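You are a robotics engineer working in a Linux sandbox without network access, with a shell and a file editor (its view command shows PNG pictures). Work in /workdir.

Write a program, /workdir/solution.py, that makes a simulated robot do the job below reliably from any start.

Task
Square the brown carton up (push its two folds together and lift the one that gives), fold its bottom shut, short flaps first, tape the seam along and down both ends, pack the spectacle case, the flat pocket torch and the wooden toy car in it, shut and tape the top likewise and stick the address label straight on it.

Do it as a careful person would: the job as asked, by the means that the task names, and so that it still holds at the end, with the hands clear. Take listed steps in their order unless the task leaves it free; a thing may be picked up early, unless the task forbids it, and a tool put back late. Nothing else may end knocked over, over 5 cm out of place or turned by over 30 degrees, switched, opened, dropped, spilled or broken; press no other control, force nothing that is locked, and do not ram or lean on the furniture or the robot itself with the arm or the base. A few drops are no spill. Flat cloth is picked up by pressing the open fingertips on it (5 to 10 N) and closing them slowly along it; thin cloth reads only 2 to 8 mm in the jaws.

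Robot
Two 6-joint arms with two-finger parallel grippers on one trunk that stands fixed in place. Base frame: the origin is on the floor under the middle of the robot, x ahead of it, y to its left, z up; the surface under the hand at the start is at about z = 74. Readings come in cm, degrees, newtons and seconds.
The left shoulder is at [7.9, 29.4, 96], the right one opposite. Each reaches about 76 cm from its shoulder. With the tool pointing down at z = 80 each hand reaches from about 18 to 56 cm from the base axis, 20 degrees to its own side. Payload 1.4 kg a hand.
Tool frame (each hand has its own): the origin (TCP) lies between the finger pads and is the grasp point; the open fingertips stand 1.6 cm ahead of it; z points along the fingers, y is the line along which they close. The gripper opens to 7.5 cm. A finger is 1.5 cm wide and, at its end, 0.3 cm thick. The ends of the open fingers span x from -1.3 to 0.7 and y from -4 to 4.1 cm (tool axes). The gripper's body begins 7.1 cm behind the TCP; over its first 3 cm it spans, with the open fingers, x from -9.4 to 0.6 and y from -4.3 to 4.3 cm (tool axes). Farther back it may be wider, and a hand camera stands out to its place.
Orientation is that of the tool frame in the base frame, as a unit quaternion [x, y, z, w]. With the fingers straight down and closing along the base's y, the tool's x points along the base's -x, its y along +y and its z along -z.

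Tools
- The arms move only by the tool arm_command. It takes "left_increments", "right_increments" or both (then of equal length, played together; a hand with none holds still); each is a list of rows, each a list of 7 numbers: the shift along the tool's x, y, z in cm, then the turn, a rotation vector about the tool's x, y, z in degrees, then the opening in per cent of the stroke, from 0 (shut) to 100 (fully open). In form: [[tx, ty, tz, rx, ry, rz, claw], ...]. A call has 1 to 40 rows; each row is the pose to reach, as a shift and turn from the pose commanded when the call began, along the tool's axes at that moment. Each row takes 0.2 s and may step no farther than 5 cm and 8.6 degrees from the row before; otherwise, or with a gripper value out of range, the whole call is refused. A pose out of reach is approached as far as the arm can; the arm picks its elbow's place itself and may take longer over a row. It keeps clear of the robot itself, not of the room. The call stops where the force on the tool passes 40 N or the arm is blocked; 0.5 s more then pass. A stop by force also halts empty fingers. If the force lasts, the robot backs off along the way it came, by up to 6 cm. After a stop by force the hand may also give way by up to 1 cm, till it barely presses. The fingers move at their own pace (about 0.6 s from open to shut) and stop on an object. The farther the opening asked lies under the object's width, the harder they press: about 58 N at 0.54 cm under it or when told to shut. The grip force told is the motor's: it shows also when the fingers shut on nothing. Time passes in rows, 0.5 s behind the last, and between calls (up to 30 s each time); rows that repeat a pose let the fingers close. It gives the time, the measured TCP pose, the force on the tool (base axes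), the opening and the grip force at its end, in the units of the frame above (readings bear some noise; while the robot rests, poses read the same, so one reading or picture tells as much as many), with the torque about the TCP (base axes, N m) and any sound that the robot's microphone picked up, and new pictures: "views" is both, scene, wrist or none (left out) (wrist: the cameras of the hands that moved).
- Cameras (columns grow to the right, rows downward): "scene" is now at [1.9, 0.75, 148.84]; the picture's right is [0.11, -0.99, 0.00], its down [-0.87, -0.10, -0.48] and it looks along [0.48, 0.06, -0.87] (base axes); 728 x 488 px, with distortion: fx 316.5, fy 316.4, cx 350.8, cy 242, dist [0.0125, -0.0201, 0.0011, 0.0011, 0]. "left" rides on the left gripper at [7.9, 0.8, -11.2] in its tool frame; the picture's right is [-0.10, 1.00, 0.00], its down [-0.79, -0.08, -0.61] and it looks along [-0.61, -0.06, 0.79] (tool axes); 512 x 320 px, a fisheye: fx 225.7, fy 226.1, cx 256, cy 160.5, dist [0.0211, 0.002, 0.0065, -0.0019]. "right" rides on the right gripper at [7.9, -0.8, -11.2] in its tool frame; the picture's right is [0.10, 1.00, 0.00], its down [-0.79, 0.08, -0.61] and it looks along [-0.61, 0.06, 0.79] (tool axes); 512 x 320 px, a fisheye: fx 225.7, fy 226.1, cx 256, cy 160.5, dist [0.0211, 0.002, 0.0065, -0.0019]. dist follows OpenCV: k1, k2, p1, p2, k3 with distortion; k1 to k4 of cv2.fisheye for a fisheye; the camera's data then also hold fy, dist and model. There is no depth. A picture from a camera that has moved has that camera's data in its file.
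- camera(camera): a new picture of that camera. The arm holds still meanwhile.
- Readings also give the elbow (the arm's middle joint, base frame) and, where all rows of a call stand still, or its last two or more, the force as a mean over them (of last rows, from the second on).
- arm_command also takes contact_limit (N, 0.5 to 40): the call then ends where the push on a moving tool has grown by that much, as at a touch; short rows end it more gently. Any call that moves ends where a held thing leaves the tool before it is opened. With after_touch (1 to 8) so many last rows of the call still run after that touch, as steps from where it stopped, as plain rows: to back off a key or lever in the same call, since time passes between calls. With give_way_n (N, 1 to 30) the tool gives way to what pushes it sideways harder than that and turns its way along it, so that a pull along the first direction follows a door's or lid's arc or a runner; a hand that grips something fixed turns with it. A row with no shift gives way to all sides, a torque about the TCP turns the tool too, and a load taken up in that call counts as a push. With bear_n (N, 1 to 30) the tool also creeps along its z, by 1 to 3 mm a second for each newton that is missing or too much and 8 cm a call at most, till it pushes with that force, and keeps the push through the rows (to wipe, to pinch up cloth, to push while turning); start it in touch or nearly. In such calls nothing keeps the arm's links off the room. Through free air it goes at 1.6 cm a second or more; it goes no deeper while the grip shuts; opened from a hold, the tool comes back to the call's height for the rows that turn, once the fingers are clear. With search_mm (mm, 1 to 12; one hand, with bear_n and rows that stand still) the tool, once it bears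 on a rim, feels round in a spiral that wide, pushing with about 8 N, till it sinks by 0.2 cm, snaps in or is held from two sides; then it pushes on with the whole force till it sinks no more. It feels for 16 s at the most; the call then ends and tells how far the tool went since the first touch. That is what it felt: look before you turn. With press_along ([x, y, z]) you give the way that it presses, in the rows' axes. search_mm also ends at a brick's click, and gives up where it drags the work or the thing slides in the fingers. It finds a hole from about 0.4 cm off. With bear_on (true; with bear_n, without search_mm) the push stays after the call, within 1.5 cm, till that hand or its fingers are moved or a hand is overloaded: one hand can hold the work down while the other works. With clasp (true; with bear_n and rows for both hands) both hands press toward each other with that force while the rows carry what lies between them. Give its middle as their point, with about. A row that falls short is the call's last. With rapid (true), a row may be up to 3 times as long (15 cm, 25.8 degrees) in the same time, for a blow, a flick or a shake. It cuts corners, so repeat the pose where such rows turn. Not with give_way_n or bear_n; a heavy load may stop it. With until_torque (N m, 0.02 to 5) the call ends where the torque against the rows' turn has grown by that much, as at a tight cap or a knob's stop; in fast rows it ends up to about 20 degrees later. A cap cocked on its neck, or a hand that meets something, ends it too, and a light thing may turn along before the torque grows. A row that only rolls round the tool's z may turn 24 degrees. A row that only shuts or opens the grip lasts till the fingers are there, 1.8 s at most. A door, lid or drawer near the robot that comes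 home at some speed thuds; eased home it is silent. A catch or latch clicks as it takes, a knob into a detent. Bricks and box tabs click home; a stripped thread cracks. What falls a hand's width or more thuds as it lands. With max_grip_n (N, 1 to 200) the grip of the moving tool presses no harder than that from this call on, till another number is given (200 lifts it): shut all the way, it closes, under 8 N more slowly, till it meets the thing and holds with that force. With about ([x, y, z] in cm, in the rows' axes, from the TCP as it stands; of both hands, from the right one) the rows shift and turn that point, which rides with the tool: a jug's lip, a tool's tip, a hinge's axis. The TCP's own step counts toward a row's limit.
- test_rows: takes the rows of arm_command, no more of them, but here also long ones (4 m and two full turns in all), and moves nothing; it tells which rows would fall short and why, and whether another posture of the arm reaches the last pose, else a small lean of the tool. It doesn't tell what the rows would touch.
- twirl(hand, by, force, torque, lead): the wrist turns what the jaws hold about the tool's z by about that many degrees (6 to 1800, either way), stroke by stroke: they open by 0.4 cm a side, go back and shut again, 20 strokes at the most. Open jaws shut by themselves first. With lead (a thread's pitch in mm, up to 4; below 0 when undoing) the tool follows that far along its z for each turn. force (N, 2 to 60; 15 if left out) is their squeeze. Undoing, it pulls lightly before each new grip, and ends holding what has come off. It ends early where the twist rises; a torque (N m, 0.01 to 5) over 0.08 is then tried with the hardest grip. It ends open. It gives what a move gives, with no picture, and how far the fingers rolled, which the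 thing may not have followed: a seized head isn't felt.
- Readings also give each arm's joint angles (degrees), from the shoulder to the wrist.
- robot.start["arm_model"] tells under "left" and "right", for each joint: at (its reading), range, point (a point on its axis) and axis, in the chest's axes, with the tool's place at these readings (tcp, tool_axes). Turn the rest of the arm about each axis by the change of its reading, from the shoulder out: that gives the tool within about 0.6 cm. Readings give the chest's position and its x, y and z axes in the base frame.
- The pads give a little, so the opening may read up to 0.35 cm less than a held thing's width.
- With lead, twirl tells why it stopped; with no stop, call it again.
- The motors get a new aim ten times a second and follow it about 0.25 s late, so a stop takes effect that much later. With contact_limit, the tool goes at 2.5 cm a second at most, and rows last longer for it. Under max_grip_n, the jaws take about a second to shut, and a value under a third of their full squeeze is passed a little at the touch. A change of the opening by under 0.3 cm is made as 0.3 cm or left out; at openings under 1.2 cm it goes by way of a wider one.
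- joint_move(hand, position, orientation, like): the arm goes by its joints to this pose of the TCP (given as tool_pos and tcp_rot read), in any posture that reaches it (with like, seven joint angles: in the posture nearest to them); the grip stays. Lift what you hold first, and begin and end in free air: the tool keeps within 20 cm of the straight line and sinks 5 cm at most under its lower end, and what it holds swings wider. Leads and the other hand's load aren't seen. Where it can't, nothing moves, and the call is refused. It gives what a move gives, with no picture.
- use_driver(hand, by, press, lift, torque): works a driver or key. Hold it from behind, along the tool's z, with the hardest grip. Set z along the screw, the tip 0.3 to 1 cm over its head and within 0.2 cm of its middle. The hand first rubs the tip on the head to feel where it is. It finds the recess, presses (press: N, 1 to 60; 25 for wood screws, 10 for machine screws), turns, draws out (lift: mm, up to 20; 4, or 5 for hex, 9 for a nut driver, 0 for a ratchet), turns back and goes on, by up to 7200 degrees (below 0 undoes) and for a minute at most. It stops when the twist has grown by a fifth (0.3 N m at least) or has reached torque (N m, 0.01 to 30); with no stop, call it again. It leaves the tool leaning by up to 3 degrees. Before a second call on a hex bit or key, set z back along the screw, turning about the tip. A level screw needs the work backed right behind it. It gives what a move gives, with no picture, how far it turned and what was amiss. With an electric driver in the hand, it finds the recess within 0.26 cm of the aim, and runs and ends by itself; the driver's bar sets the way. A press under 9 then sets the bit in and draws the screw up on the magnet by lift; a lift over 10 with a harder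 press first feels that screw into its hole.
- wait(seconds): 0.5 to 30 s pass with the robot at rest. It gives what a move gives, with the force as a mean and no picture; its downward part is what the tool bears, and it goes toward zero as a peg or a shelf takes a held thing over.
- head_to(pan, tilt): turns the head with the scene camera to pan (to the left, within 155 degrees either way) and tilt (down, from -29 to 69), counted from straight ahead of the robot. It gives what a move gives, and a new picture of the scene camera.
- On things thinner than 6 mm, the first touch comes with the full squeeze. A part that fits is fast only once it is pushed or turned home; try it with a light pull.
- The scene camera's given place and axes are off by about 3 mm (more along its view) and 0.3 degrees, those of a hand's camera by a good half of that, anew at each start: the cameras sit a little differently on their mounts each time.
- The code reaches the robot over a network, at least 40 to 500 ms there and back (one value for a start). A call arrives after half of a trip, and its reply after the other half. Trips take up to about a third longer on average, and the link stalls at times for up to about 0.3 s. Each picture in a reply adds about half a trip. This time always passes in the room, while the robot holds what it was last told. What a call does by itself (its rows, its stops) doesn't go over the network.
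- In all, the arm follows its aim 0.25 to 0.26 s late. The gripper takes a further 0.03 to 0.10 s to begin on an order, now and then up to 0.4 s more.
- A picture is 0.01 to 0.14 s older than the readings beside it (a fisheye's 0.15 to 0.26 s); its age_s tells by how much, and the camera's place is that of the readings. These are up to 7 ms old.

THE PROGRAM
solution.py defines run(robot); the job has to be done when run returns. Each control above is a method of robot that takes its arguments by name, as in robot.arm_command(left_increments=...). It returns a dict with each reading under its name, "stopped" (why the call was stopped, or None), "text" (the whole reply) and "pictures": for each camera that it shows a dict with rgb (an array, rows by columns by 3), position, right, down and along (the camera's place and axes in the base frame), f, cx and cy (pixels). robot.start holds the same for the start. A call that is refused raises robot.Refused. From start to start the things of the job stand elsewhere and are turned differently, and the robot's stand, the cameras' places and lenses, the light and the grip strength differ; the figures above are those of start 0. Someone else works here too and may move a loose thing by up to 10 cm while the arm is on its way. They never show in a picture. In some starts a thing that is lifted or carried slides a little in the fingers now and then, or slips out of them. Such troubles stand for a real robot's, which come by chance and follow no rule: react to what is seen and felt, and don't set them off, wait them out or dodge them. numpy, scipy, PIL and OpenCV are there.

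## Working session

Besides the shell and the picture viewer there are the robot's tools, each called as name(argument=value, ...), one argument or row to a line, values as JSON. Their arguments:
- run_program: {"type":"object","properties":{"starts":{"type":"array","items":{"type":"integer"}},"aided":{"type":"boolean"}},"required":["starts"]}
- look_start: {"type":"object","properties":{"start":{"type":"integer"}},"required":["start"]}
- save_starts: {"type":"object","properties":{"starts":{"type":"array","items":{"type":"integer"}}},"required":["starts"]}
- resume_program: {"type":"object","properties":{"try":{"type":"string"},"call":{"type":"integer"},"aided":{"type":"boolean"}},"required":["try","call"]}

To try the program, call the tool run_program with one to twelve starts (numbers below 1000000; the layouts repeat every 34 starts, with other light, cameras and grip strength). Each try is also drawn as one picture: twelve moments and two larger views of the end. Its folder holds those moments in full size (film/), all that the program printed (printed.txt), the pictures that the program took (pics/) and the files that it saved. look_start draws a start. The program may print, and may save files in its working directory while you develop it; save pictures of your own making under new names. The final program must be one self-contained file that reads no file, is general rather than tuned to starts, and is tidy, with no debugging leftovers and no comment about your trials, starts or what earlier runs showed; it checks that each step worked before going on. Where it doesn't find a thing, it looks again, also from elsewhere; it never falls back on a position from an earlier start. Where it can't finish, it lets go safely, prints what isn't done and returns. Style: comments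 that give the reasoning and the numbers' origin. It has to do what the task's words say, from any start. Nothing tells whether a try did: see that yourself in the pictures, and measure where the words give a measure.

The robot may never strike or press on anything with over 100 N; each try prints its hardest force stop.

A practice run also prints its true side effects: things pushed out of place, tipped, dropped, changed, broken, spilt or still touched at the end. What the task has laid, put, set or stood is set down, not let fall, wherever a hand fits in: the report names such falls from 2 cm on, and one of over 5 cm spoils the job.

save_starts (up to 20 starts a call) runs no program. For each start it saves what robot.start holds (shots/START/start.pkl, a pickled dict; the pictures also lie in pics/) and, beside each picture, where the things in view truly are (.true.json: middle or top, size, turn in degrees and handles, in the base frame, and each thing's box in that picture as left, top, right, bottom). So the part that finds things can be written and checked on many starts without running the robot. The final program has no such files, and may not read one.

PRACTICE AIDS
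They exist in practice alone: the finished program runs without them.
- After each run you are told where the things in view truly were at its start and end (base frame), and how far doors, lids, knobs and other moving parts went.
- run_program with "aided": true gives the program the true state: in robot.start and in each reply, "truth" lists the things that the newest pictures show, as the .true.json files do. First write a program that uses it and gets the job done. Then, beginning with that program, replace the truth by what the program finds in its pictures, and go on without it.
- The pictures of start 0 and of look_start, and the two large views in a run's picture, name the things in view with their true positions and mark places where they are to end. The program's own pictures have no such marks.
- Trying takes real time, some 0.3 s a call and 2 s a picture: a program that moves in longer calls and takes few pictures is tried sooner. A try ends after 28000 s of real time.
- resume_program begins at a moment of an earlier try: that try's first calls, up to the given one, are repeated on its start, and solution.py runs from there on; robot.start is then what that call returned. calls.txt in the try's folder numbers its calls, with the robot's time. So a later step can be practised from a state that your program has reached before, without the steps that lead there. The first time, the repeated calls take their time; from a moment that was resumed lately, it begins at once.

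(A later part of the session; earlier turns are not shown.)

```bash
cd /workdir && sed -n 1,330p src/steps4.py
```

```text
# ---------------------------------------------------------------- shutting an end
KEPT = 0.57  # the share of a bend that a crease keeps if it has lasted 10 s


def iron(p, azimuth, steeper=0):
    """Finger ends at p, pointing down so far that the fingers' slanted edge lies level for 11 cm behind them."""
    return pointing(p, 54 + steeper, azimuth, 180)


@again_if_missed
def bend_short_flap(job, k):
    """Takes a short flap by its edge and bends it in as far as the hand fits between the long flaps.

    A push could not begin this: the finger ends slide on the flaps from about 8 degrees on, and the soft tube shears away.
    """
    carton = job.carton

    def way(last, *choice):
        held = [carton.hinge(k, share * last) @ pinch(*choice, reach=7.2) for share in (0, 0.3, 0.55, 0.8, 1)]
        return [shifted(held[0], 4.5 * Z)] + held

    plan = feasible(job.choose("right", way, [(55, 50, 45), (-3, -1.5, 0, 1.5, 3), range(-50, 51, 10), (1, -1)], enough=2.0,
                               opening=[OPEN] * 2 + [0.4] * 4, skip=["carton"], work=[carton.but(shear=90).blocks(held=k)] * 6,
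                               cost=lambda last, along, slant, flip: 0.1 * (55 - last) + 0.004 * abs(slant)), "bend a short flap")
    grasp_flap(job, "right", OPEN, plan.way[:2])
    job.move("right", *plan.way[2:], step=1.2, turn=4)
    job.call("wait", seconds=10)
    job.move("right", *plan.way[4:2:-1], step=1.2, turn=5)
    job.put_carton(carton.folded(k, KEPT * plan.choice[0]))
    off_flap(job, "right", k)


@again_if_missed
def iron_short_flap(job, k, last):
    """Presses straight down on the bent flap's edge, which needs no second hand. Down between the walls, the
    flap squares the tube. The finger ends point to the right flap's crease, so that one can be pressed past level."""
    carton, first = job.carton.but(shear=90), job.carton.upper[k]
    # The flap's angle, how far the finger ends are past its edge and over it, and the force.
    stages = [(first, 3.8, 2.5, 0), (first, 3.8, -0.4, 0), (50, 3.5, -0.4, 3), (70, 2.8, -0.4, 5), (88, 2.2 + k, -0.4, 6)]
    tips = [carton.on_flap(k, angle, FLAP) + past * carton.seam + up * Z for angle, past, up, _ in stages]
    tips.append(carton.on_flap(k, last, 6.2) if k == 0 else tips[-1])

    def way(swing, steeper):
        return [iron(p, bearing(carton.seam) + swing, steeper * share) for p, share in zip(tips, (0, 0, 0, 0, 0.3, 1))]

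    plan = feasible(job.choose("right", way, [(0, -8, 8), (5, 10) if k else (12, 18)], opening=0, skip=["carton"],
                               work=[carton.blocks(held=k)] * 6, cost=lambda swing, _: 0.05 * abs(swing)), "press a short flap")
    arrive(job, "right", 0, plan.way)
    job.move("right", *[loaded("right", job.ahead("right", T), (-stage[3] * Z, apply(T, TIP)))
                        for T, stage in zip(plan.way[1:], stages[1:] + stages[-1:])], step=1.2)
    job.call("wait", seconds=10)
    job.move("right", *plan.way[4::-1], step=1.5)
    job.put_carton(carton.folded(k, KEPT * last))


def off_the_end(carton, T):
    """The way out of a pinch on a long flap. The wrist rises, for it is close to its limit and to the robot's stand."""
    return turned(drawn_back(T, 5.5), carton.across, 12, apply(T, -4 * Z))


@again_if_missed
def pinch_long_flap(job, k):
    """Takes a long flap near its left end, with the fingers along its crease. The near one has been spread by a
    guessed angle, so the jaws come wider."""
    carton, toward, wide = (job.carton, 1, 5.5) if k == 1 else (job.carton, -1, OPEN)

    def way(along, slant):
        held = [carton.hinge(k, angle) @ pinch(along * toward, -slant * toward, -toward, 6.3) for angle in (carton.upper[k], 30, 62, 78)]
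        return [shifted(held[0], 4.5 * carton.hinge(k)[:3, 2]), *held, off_the_end(carton, held[-1])]

    shut = carton.folded(0, 90).folded(2, 90)
    work = [shut.blocks()] * 2 + [shut.blocks(held=k)] * 2 + [[]] * 2
    plan = job.choose("left", way, [(9.0, 9.4), (90, 86, 82, 76, 70, 60)], opening=[wide - 0.5] * 2 + [1] * 4, skip=["carton"],
                      work=work, mates=[job.body("right")] * 6, enough=2.0,
                      cost=lambda along, slant: along - 9.0 + (0.2 if k == 1 else 0.05) * (90 - slant))
    grasp_flap(job, "left", wide, feasible(plan, "take a long flap by its end").way[:2])


def folding(job, k, *angles):
    """The left hand's poses for these angles of the long flap that it holds."""
    return holding(job, "left", [job.carton.folded(k, angle) for angle in angles], k)


def fold_long_flap(job, k, angle):
    angles = np.linspace(job.carton.upper[k], angle, 2 + int(abs(angle - job.carton.upper[k]) / 8))
    job.move("left", *folding(job, k, *angles[1:]), step=1.2, turn=4)
    job.put_carton(job.carton.folded(k, angle))


def spread_near_flap(job):
    """The right hand bends its flap out of the way and leaves it."""
    *out, back = holding(job, "right", [job.carton.folded(3, SPREAD * share) for share in (0.6, 1, 0.45)])
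    job.move("right", *out, step=1.2, turn=5, hold=8)
    job.move("right", back, step=1.2, turn=5)
    job.put_carton(job.carton.folded(3, 0.45 * SPREAD))
    off_flap(job, "right", 3)


def hold_short_flaps(job):
    """Lays the slanted edge of the right hand's fingers across both short flaps and presses them level.

    Left as they spring back, they would jam the first long flap.
    """
    carton = job.carton
    level = carton.middle + (HEIGHT / 2 - 0.1) * Z

    def way(swing, lean, aside):
        edge = level - aside * carton.across
        forward = heading(bearing(carton.seam) + swing)
        T = turned(iron(edge + 5.6 * forward, bearing(forward)), carton.seam, lean, edge)
        # The left flap stands higher, and the heel of the fingers must not come down in front of its edge.
        return [shifted(T, up * Z - back * forward) for up, back in ((11, 2), (5.5, 2), (3.7, 0), (0, 0))]

    work = [carton.blocks()] + [carton.folded(0, 120).folded(2, 120).folded(1, a).blocks() for a in (0, 0, 20)]
    plan = feasible(job.choose("right", way, [(0, 8, 16, 24), (0, 10, 20), (0, 1, 2, 3)], opening=0, skip=["carton"], work=work,
                               mates=job.shapes("left", folding(job, 1, 32) * 4), cost=lambda swing, lean, aside: 0.02 * (swing + lean)),
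                    "hold the short flaps")
    job.opening["right"] = 0
    job.travel("right", plan.way[0])
    *down, low = [job.ahead("right", T) for T in plan.way[1:]]
    job.move("right", *down, loaded("right", low, (-7 * Z, level)), step=1.2, hold=2)
    return plan.way[0]


def finish_long_flap(job, k):
    """The left hand folds as far as its finger under the flap allows. There the right one takes over and presses the flap
    level for a while. Otherwise it would spring back so far that one hand could not press both long flaps down."""
    fold_long_flap(job, k, 60)
    for angle in range(64, 81, 4):
        lag = job.lag("left")
        fold_long_flap(job, k, angle)
        # Once that finger is caught on the end wall, the hand tips the carton and lags by 1.3 cm more with each step.
        if (job.lag("left") - lag)[2] > 0.45:
            fold_long_flap(job, k, angle - 4)
            break
    eased, carton = *folding(job, k, job.carton.upper[k] - 4), see_again(job)

    def way(along, *slope):
        spots = [carton.on_flap(k, angle, 5.4 / sin(angle)) + along * carton.seam for angle in (72, 90)]
        return [pointing(p, *slope) for p in (spots[0] + 5 * Z, *spots)]

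    work = [carton.folded(k, angle).blocks() for angle in (55, 76, 92)]
    plan = feasible(job.choose("right", way, [(4, 7), (45, 55, 65), range(-60, 91, 30), (0, 180, 90, -90)], opening=0, enough=1.5,
                               skip=["carton"], work=work, mates=[job.body("left")] * 3,
                               cost=lambda along, pitch, azimuth, roll: 0.02 * (65 - pitch) + 0.03 * along), "press a long flap")
    job.opening["right"] = 0
    job.travel("right", plan.way[0])
    on, level = [job.ahead("right", T) for T in plan.way[1:]]
    job.move("right", shifted(on, 2.2 * Z), step=1)
    job.feel(["right"], -Z, 4, 0.35, 3.2)
    # Should the press fail, the flap springs back as from a short bend.
    job.opening["left"], job.carton = 1.6, carton.folded(k, 38)
    # From a flap that is steeper than 75 degrees, which is 1.7 cm over level here, the right hand would push the carton away.
    # One that is so low may rest on the left finger and not yield at all.
    sink = max(-0.1, job.tip("right")[2] - apply(plan.way[2], TIP)[2] - 1.7)
    with contextlib.suppress(Stopped):
        job.glide([eased], [shifted(job.aim["right"], -sink * Z)], step=0.5, hold=3)
    job.move("left", off_the_end(carton, eased), step=1.2, turn=3)
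    # The left hand may have held the carton tipped.
    job.carton = carton.folded(k, 72)
    astray = (see_again(job).on_flap(k, 90, 5.4) - carton.on_flap(k, 90, 5.4)) @ carton.across
    job.carton = job.carton.folded(k, 38)
    if abs(astray) > 1.2:
        on, level = (shifted(T, np.clip(astray, -4, 4) * carton.across) for T in (on, level))
        job.move("right", pose(level[:3, 3] * (1, 1, 0) + job.aim["right"][2, 3] * Z, level[:3, :3]), step=1)
    job.move("right", loaded("right", level, (-8 * Z, apply(level, TIP))), step=1)
    job.call("wait", seconds=10)
    pressed = job.tip("right")
    job.move("right", on, shifted(on, 5 * Z), step=1.2)
    job.park("right")
    job.carton = job.carton.folded(k, KEPT * 90)
    # Within 3.3 cm of the crease, the push is too weak to get the flap level.
    crease, inward, _ = see_again(job).flap(k, 90)
    if TRACE: print("   astray %.1f lever %.1f" % (astray, (pressed - crease) @ inward))
    if (pressed - crease) @ inward < 3.3:
        job.put_carton(job.carton.folded(k, 42))


def flap_left_up(job):
    """1 if the far long flap stands up, which leaves the dark inside in view. -1 if the near one does, which then
    juts out beyond the carton's end. Else 0."""
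    carton, sight = see_again(job), job.look()
    body, card = sight.draw(carton.panels()) > 0, sight.mask("card")
    inside = sight.draw([prism(carton.T @ pose(2.2 * Y), oblong(6.5, 3.4), *[HEIGHT / 2 + CARD] * 2)]) > 0
    inside &= ~sight.behind(job.body("left"), 0.2)
    dark = sight.light < np.percentile(sight.light[card & body], 80) - 1.0
    beyond = sight.draw([apply(carton.hinge(3, 48), [[x, 0, z] for x in (0, LENGTH / 2) for z in (0, FLAP)])]) > 0
    beyond &= ~grown(body, 4) & ~job.printed(sight)
    if TRACE: print("   dark", (dark & inside).sum(), inside.sum(), "jut", (card & beyond).sum(), beyond.sum())
    # The edge of the dark hand may take up 40 of the pixels.
    return 1 if (dark & inside).sum() > 40 + 0.2 * inside.sum() else -int((card & beyond).sum() > 0.4 * beyond.sum())


def seam_gapes(job):
    """A shut seam is a fifth darker than the card at the most."""
    sight = job.look()
    sharp = sight.dark_line(job.carton.T @ pose([5, 0, HEIGHT / 2 + CARD]), 8, 4, sight.mask("card"))[1]
    if TRACE: print("   gape %.2f" % sharp)
    return sharp > 0.45


@again_if_missed
def press_long_flaps(job):
    """Presses the long flaps down with a finger on each, near their left ends, and stays there.

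    If the fingers miss one, they come again more to that side.
    """
    aside = 0.0
    for _ in range(4):
        carton = job.carton
        shut = carton.but(upper=None)
        top = carton.middle + (HEIGHT / 2 + CARD) * Z - 7 * carton.seam + aside * carton.across
        plan = feasible(job.choose("left", lambda pitch: [pointing(top + up * Z, pitch, bearing(carton.seam)) for up in (7.5, 0)],
                                   [(25, 35, 45, 55)], cost=lambda pitch: 0.02 * abs(pitch - 38), opening=OPEN, skip=["carton"],
                                   work=[carton.blocks(), shut.blocks()]), "press the long flaps")
        arrive(job, "left", OPEN, plan.way)
        job.settle({"left": plan.way[0]}, turn=True)
        low = job.ahead("left", plan.way[1])
        job.move("left", low, loaded("left", low, (-16 * Z, top)), step=1, hold=2)
        # Nearer to the seam the fingers have more lever on the flaps.
        job.opening["left"] = 3.5
        job.move("left", loaded("left", shifted(low, -aside * carton.across), (-14 * Z, top)), hold=4)
        job.put_carton(shut)
        side = 0 if carton.upper is None else flap_left_up(job)
        if not side and job.tip("left")[2] < top[2] + 1.6 and not (carton.upper and seam_gapes(job)):
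            return
        # A finger that has gone between the flaps must not hook them.
        job.jaws("left", 2.2)
        job.move("left", low, plan.way[0], step=1.5)
        job.put_carton(job.carton.but(upper=carton.upper))
        see_again(job)
        aside = aside + 1.1 * side if side else aside / 2
    raise Failed("the long flaps do not go down")


def shut_far_flap(job):
    take_long_flap(job, "right", [job.carton.folded(3, SPREAD), at_bench(job, job.carton, 90)])
    steer(job, "right")
    pinch_long_flap(job, 1)
    spread_near_flap(job)
    steer(job, "left")
    if job.carton.upper[1] > 0:
        fold_long_flap(job, 1, 0)
    above = hold_short_flaps(job)
    fold_long_flap(job, 1, 32)
    job.move("right", above, step=2)
    job.put_carton(job.carton.folded(0, 88).folded(2, 88))
    finish_long_flap(job, 1)


def shut_near_flap(job):
    to_bench(job, 3.5, 10)
    job.park("right")
    pinch_long_flap(job, 3)
    steer(job, "left")
    finish_long_flap(job, 3)


def shut_end(job):
    """Short flaps, then long flaps, as far as they are not folded yet. A flap that has been level rests at 50 degrees."""
    ready_gun(job)
    to_bench(job, 2.5, 6)
    job.park("left")
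    # The goods leave room for a flap to go 16 degrees past level.
    for k, last in ((0, 106 if job.packed else 115), (2, 88)):
        if job.carton.upper[k] < 20:
            bend_short_flap(job, k)
            see_again(job, 8)
        if job.carton.upper[k] < 48:
            iron_short_flap(job, k, last)
            see_again(job)
    for k, step in ((1, shut_far_flap), (3, shut_near_flap)):
        for _ in range(2):
            if job.carton.upper[k] < 48:
                step(job)
    job.park("left")


# ---------------------------------------------------------------- taping
END = LENGTH / 2 + CARD + ROLLER  # from the carton's middle to the roller on an end wall
TAIL = 4.8  # the tape goes about so far down the ends on the leaflet
WALL_SWERVE = 0.45  # on the left end, the play in the wrist lets the roller go so much farther from the robot than it reads


class Seam:
    """The roller's place is given by how far it is along the seam, from the middle toward the left end, and how high
    over the top. The gun hangs nose down and leans back by so many degrees."""

    def __init__(self, carton):
        self.top, self.way = carton.middle + (HEIGHT / 2 + CARD) * Z, -carton.seam
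        self.across, self.grip = carton.across, TAPING_GRIP
        self.line = self.aside = 0.0  # across the seam: where the roller should read, and where it is told to go for that

    def hand(self, along, height, lean, forward=0.0, down=0.0):
        """The command for that pose of the gun, with these pushes (N) at the roller."""
        nose = self.way * sin(lean) - Z * cos(lean)
        G = pose(self.top + along * self.way + self.aside * self.across + height * Z, frame(cross(Z, self.way), x=nose))
        return loaded("right", G @ self.grip, (forward * self.way - down * Z, G[:3, 3]), (GUN_WEIGHT * Z, apply(G, GUN_MIDDLE)))

    def roller(self, job):
        p = (job.at("right") @ inv(self.grip))[:3, 3] - self.top
        return p @ self.way, p[2], p @ self.across

    def go(self, job, *stages, step=0.6, **options):
        """As the gun leans, the soft wrist lets the roller stray by up to 2 cm, so each move steers it back to its line."""
        self.aside = np.clip(self.aside + np.clip(0.8 * (self.line - self.roller(job)[2]), -1.5, 1.5), -4, 4)
        job.move("right", *[self.hand(*stage) for stage in stages], step=step, turn=3, **options)
        return self.roller(job)[:2]

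    def centre(self, job, height):
        """Tape sticks only with the roller within 1.5 cm of the seam, which is about how far it strays from its reading.
        So the head compares the roller's black near end, 2.4 cm from its middle, with the seam ahead of it."""
        sight, here = job.look(), pose(self.top + self.roller(job)[0] * self.way, frame(Z, x=self.way))
        end, black = sight.dark_line(here @ pose([1, 2.4, height]), 9, 2, ~sight.mask("blue"))
        seam, sharp = sight.dark_line(here @ pose(7 * X), 8, 4, sight.mask("card"))
        if TRACE: print("   centre %.1f %.2f %.1f %.2f" % (end, black, seam, sharp))
        if black > 0.2:
            self.line = np.clip(self.roller(job)[2] + end - (seam if sharp > 0.06 else 0), -2.5, 2.5)


def pin_plan(job, seam, lean):
    """The left finger ends on the far long flap, clear of the gun's way over the left half."""
    run = [(1, ROLLER, -10), (5, ROLLER, -25), (8, ROLLER, lean), (END + 2.5, ROLLER, lean), (END + 2, -TAIL, lean),
           (END + 5, -TAIL, lean + 20)]
    mates = job.shapes("right", [seam.hand(*stage) for stage in run])
    carton = job.carton

    def way(along, *slope):
```

```bash
sleep 560; cat /tmp/dry_all.txt
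```

```text
(no output)
```

```bash
for i in $(seq 56); do if pgrep -f dry_bg.py >/dev/null; then sleep 10; else break; fi; done; cat /tmp/dry_all.txt
```

```text
0: cpu 47 46 -23 -57 moves 3 open 37 -19 -89 -> 41 -26 -130 | 1: cpu 31 46 -23 -57 moves 4 open 50 -17 -82 -> 50 -18 -100 | 2: cpu 134 46 -23 -57 moves 5 slid 44 -34 -120 open 44 -34 -119 -> 50 -34 -110 | 3: cpu 35 46 -23 -57 moves 4 open 46 -24 -89 -> 50 -22 -100 | 4: cpu 86 46 -23 -57 moves 3 open 37 -29 -87 -> 44 -34 -119 | 5: cpu 25 46 -23 -57 moves 5 open 52 -24 -85 -> 50 -22 -100 | 6: cpu 70 44 -24 -59 moves 6 open 36 -26 -94 -> 47 -30 -100 | 7: cpu 38 46 -23 -57 moves 6 slid 50 -22 -100 open 50 -22 -100 | 8: cpu 37 47 -23 -56 moves 7 open 52 -24 -88 -> 50 -22 -100 | 9: cpu 135 41 -26 -65 moves 6 slid 47 -14 -100 open 47 -14 -100 | 10: cpu 27 46 -23 -57 moves 6 open 50 -27 -111 | 11: cpu 29 46 -23 -57 moves 7 open 50 -25 -108 | 12: cpu 59 40 -28 -68 moves 8 open 37 -21 -73 -> 38 -4 -119 | 13: cpu 39 46 -23 -57 moves 5 open 52 -31 -85 -> 47 -30 -119 | 14: cpu 40 47 -23 -56 moves 6 open 50 -21 -95 -> 50 -22 -100 | 15: cpu 97 46 -23 -57 moves 5 open 37 -31 -109 -> 38 -34 -130 | 16: cpu 28 46 -23 -57 moves 6 open 52 -30 -101 | 17: cpu 44 46 -23 -57 moves 6 slid 44 -26 -120 open 44 -26 -119 | 18: cpu 42 47 -23 -56 moves 6 open 54 -24 -78 -> 50 -22 -100 | 19: cpu 35 46 -23 -57 moves 5 open 44 -17 -62 -> 50 -18 -100 | 20: cpu 32 46 -23 -57 moves 5 open 50 -18 -66 -> 50 -18 -100 | 21: cpu 114 46 -23 -57 moves 5 slid 44 -26 -120 open 44 -26 -119 | 22: cpu 80 43 -24 -61 moves 9 open 35 -35 -85 -> 41 -2 -119 | 23: cpu 90 46 -23 -57 moves 5 open 39 -36 -84 -> 41 -34 -119 | 24: cpu 32 46 -23 -57 moves 7 open 52 -24 -89 -> 50 -22 -100 | 25: cpu 126 42 -25 -63 moves 7 slid 44 -22 -100 open 44 -22 -100 -> 38 -34 -130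 | 26: cpu 111 46 -23 -57 moves 8 open 47 -31 -74 -> 44 -2 -119 | 27: cpu 35 46 -23 -57 moves 5 open 46 -23 -83 -> 44 -26 -119 | 28: cpu 66 45 -23 -58 moves 6 open 37 -17 -82 -> 41 -34 -119 | 29: cpu 36 46 -23 -57 moves 5 open 45 -22 -69 -> 50 -22 -100 | 30: cpu 78 46 -23 -57 moves 6 open 36 -31 -96 -> 38 -34 -130 | 31: cpu 65 44 -24 -59 moves 3 open 39 -21 -83 -> 38 -34 -130 | 32: cpu 39 46 -23 -57 moves 8 open 51 -30 -86 -> 47 -30 -119 | 33: cpu 63 43 -24 -61 moves 4 open 34 -28 -84 -> 41 -26 -119
slide the carton l label@1 r own@5 => 2:-0.1 
take a long flap r q3@0 => 2:-0.2 10:-0.2 13:-0.2 16:-0.2 32:-0.2 
reach the carton's folds l own@1 r q3@0 => 4:-0.7 33:-0.4 
margin left tape_once => 5:-1.1 7:-1.1 8:-1.1 10:-1.1 11:-1.1 16:-1.1 24:-1.1 32:-1.1 
margin left off_flap => 5:-2.0 7:-2.0 8:-2.8 10:-2.0 11:-2.0 12:-3.6 16:-2.0 24:-2.0 (+1)
move the flat pocket torch None -  => 5:-99.0 
FAILED Failed('found no way to move the flat pocket torch') 1404', 'take_good:1354', 'take:1277', 'plan:1400'] => 5 
reach the carton's folds l own@2 r q3@6 => 6:-0.7 
stand the carton up l reach@9 => 6:-0.5 
move the wooden toy car  => 8:-1.3 
slide the carton l own@0 r tape gun@1 => 9:-0.1 
reach the carton's folds l table@7 r tape gun@1 => 9:-0.1 
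stand the carton up l work12/ball23@1 => 9:-0.6 
hold the short flaps r q5@2 => 9:-0.1 9:-0.1 
take a long flap by its end l work3/ball8@3 => 9:-0.1 12:-0.1 25:-0.1 
stand the carton up l own@0 => 12:-1.4 
reach the carton's folds l wooden toy car@7 r own@5 => 13:-0.4 
reach the carton's folds l wooden toy car@1 r own@5 => 15:-0.3 
margin left feel => 16:-1.6 
slide the carton l label@5 r reach@0 => 25:-1.5 
reach the carton's folds l flat pocket torch@7 r own@5 => 27:-0.1 
reach the carton's folds l own@0 r tape gun@1 => 28:-0.2 
reach the carton's folds l own@1 r own@5 => 31:-0.5 
move the flat pocket torch  => 32:-1.0 32:-0.7 
```

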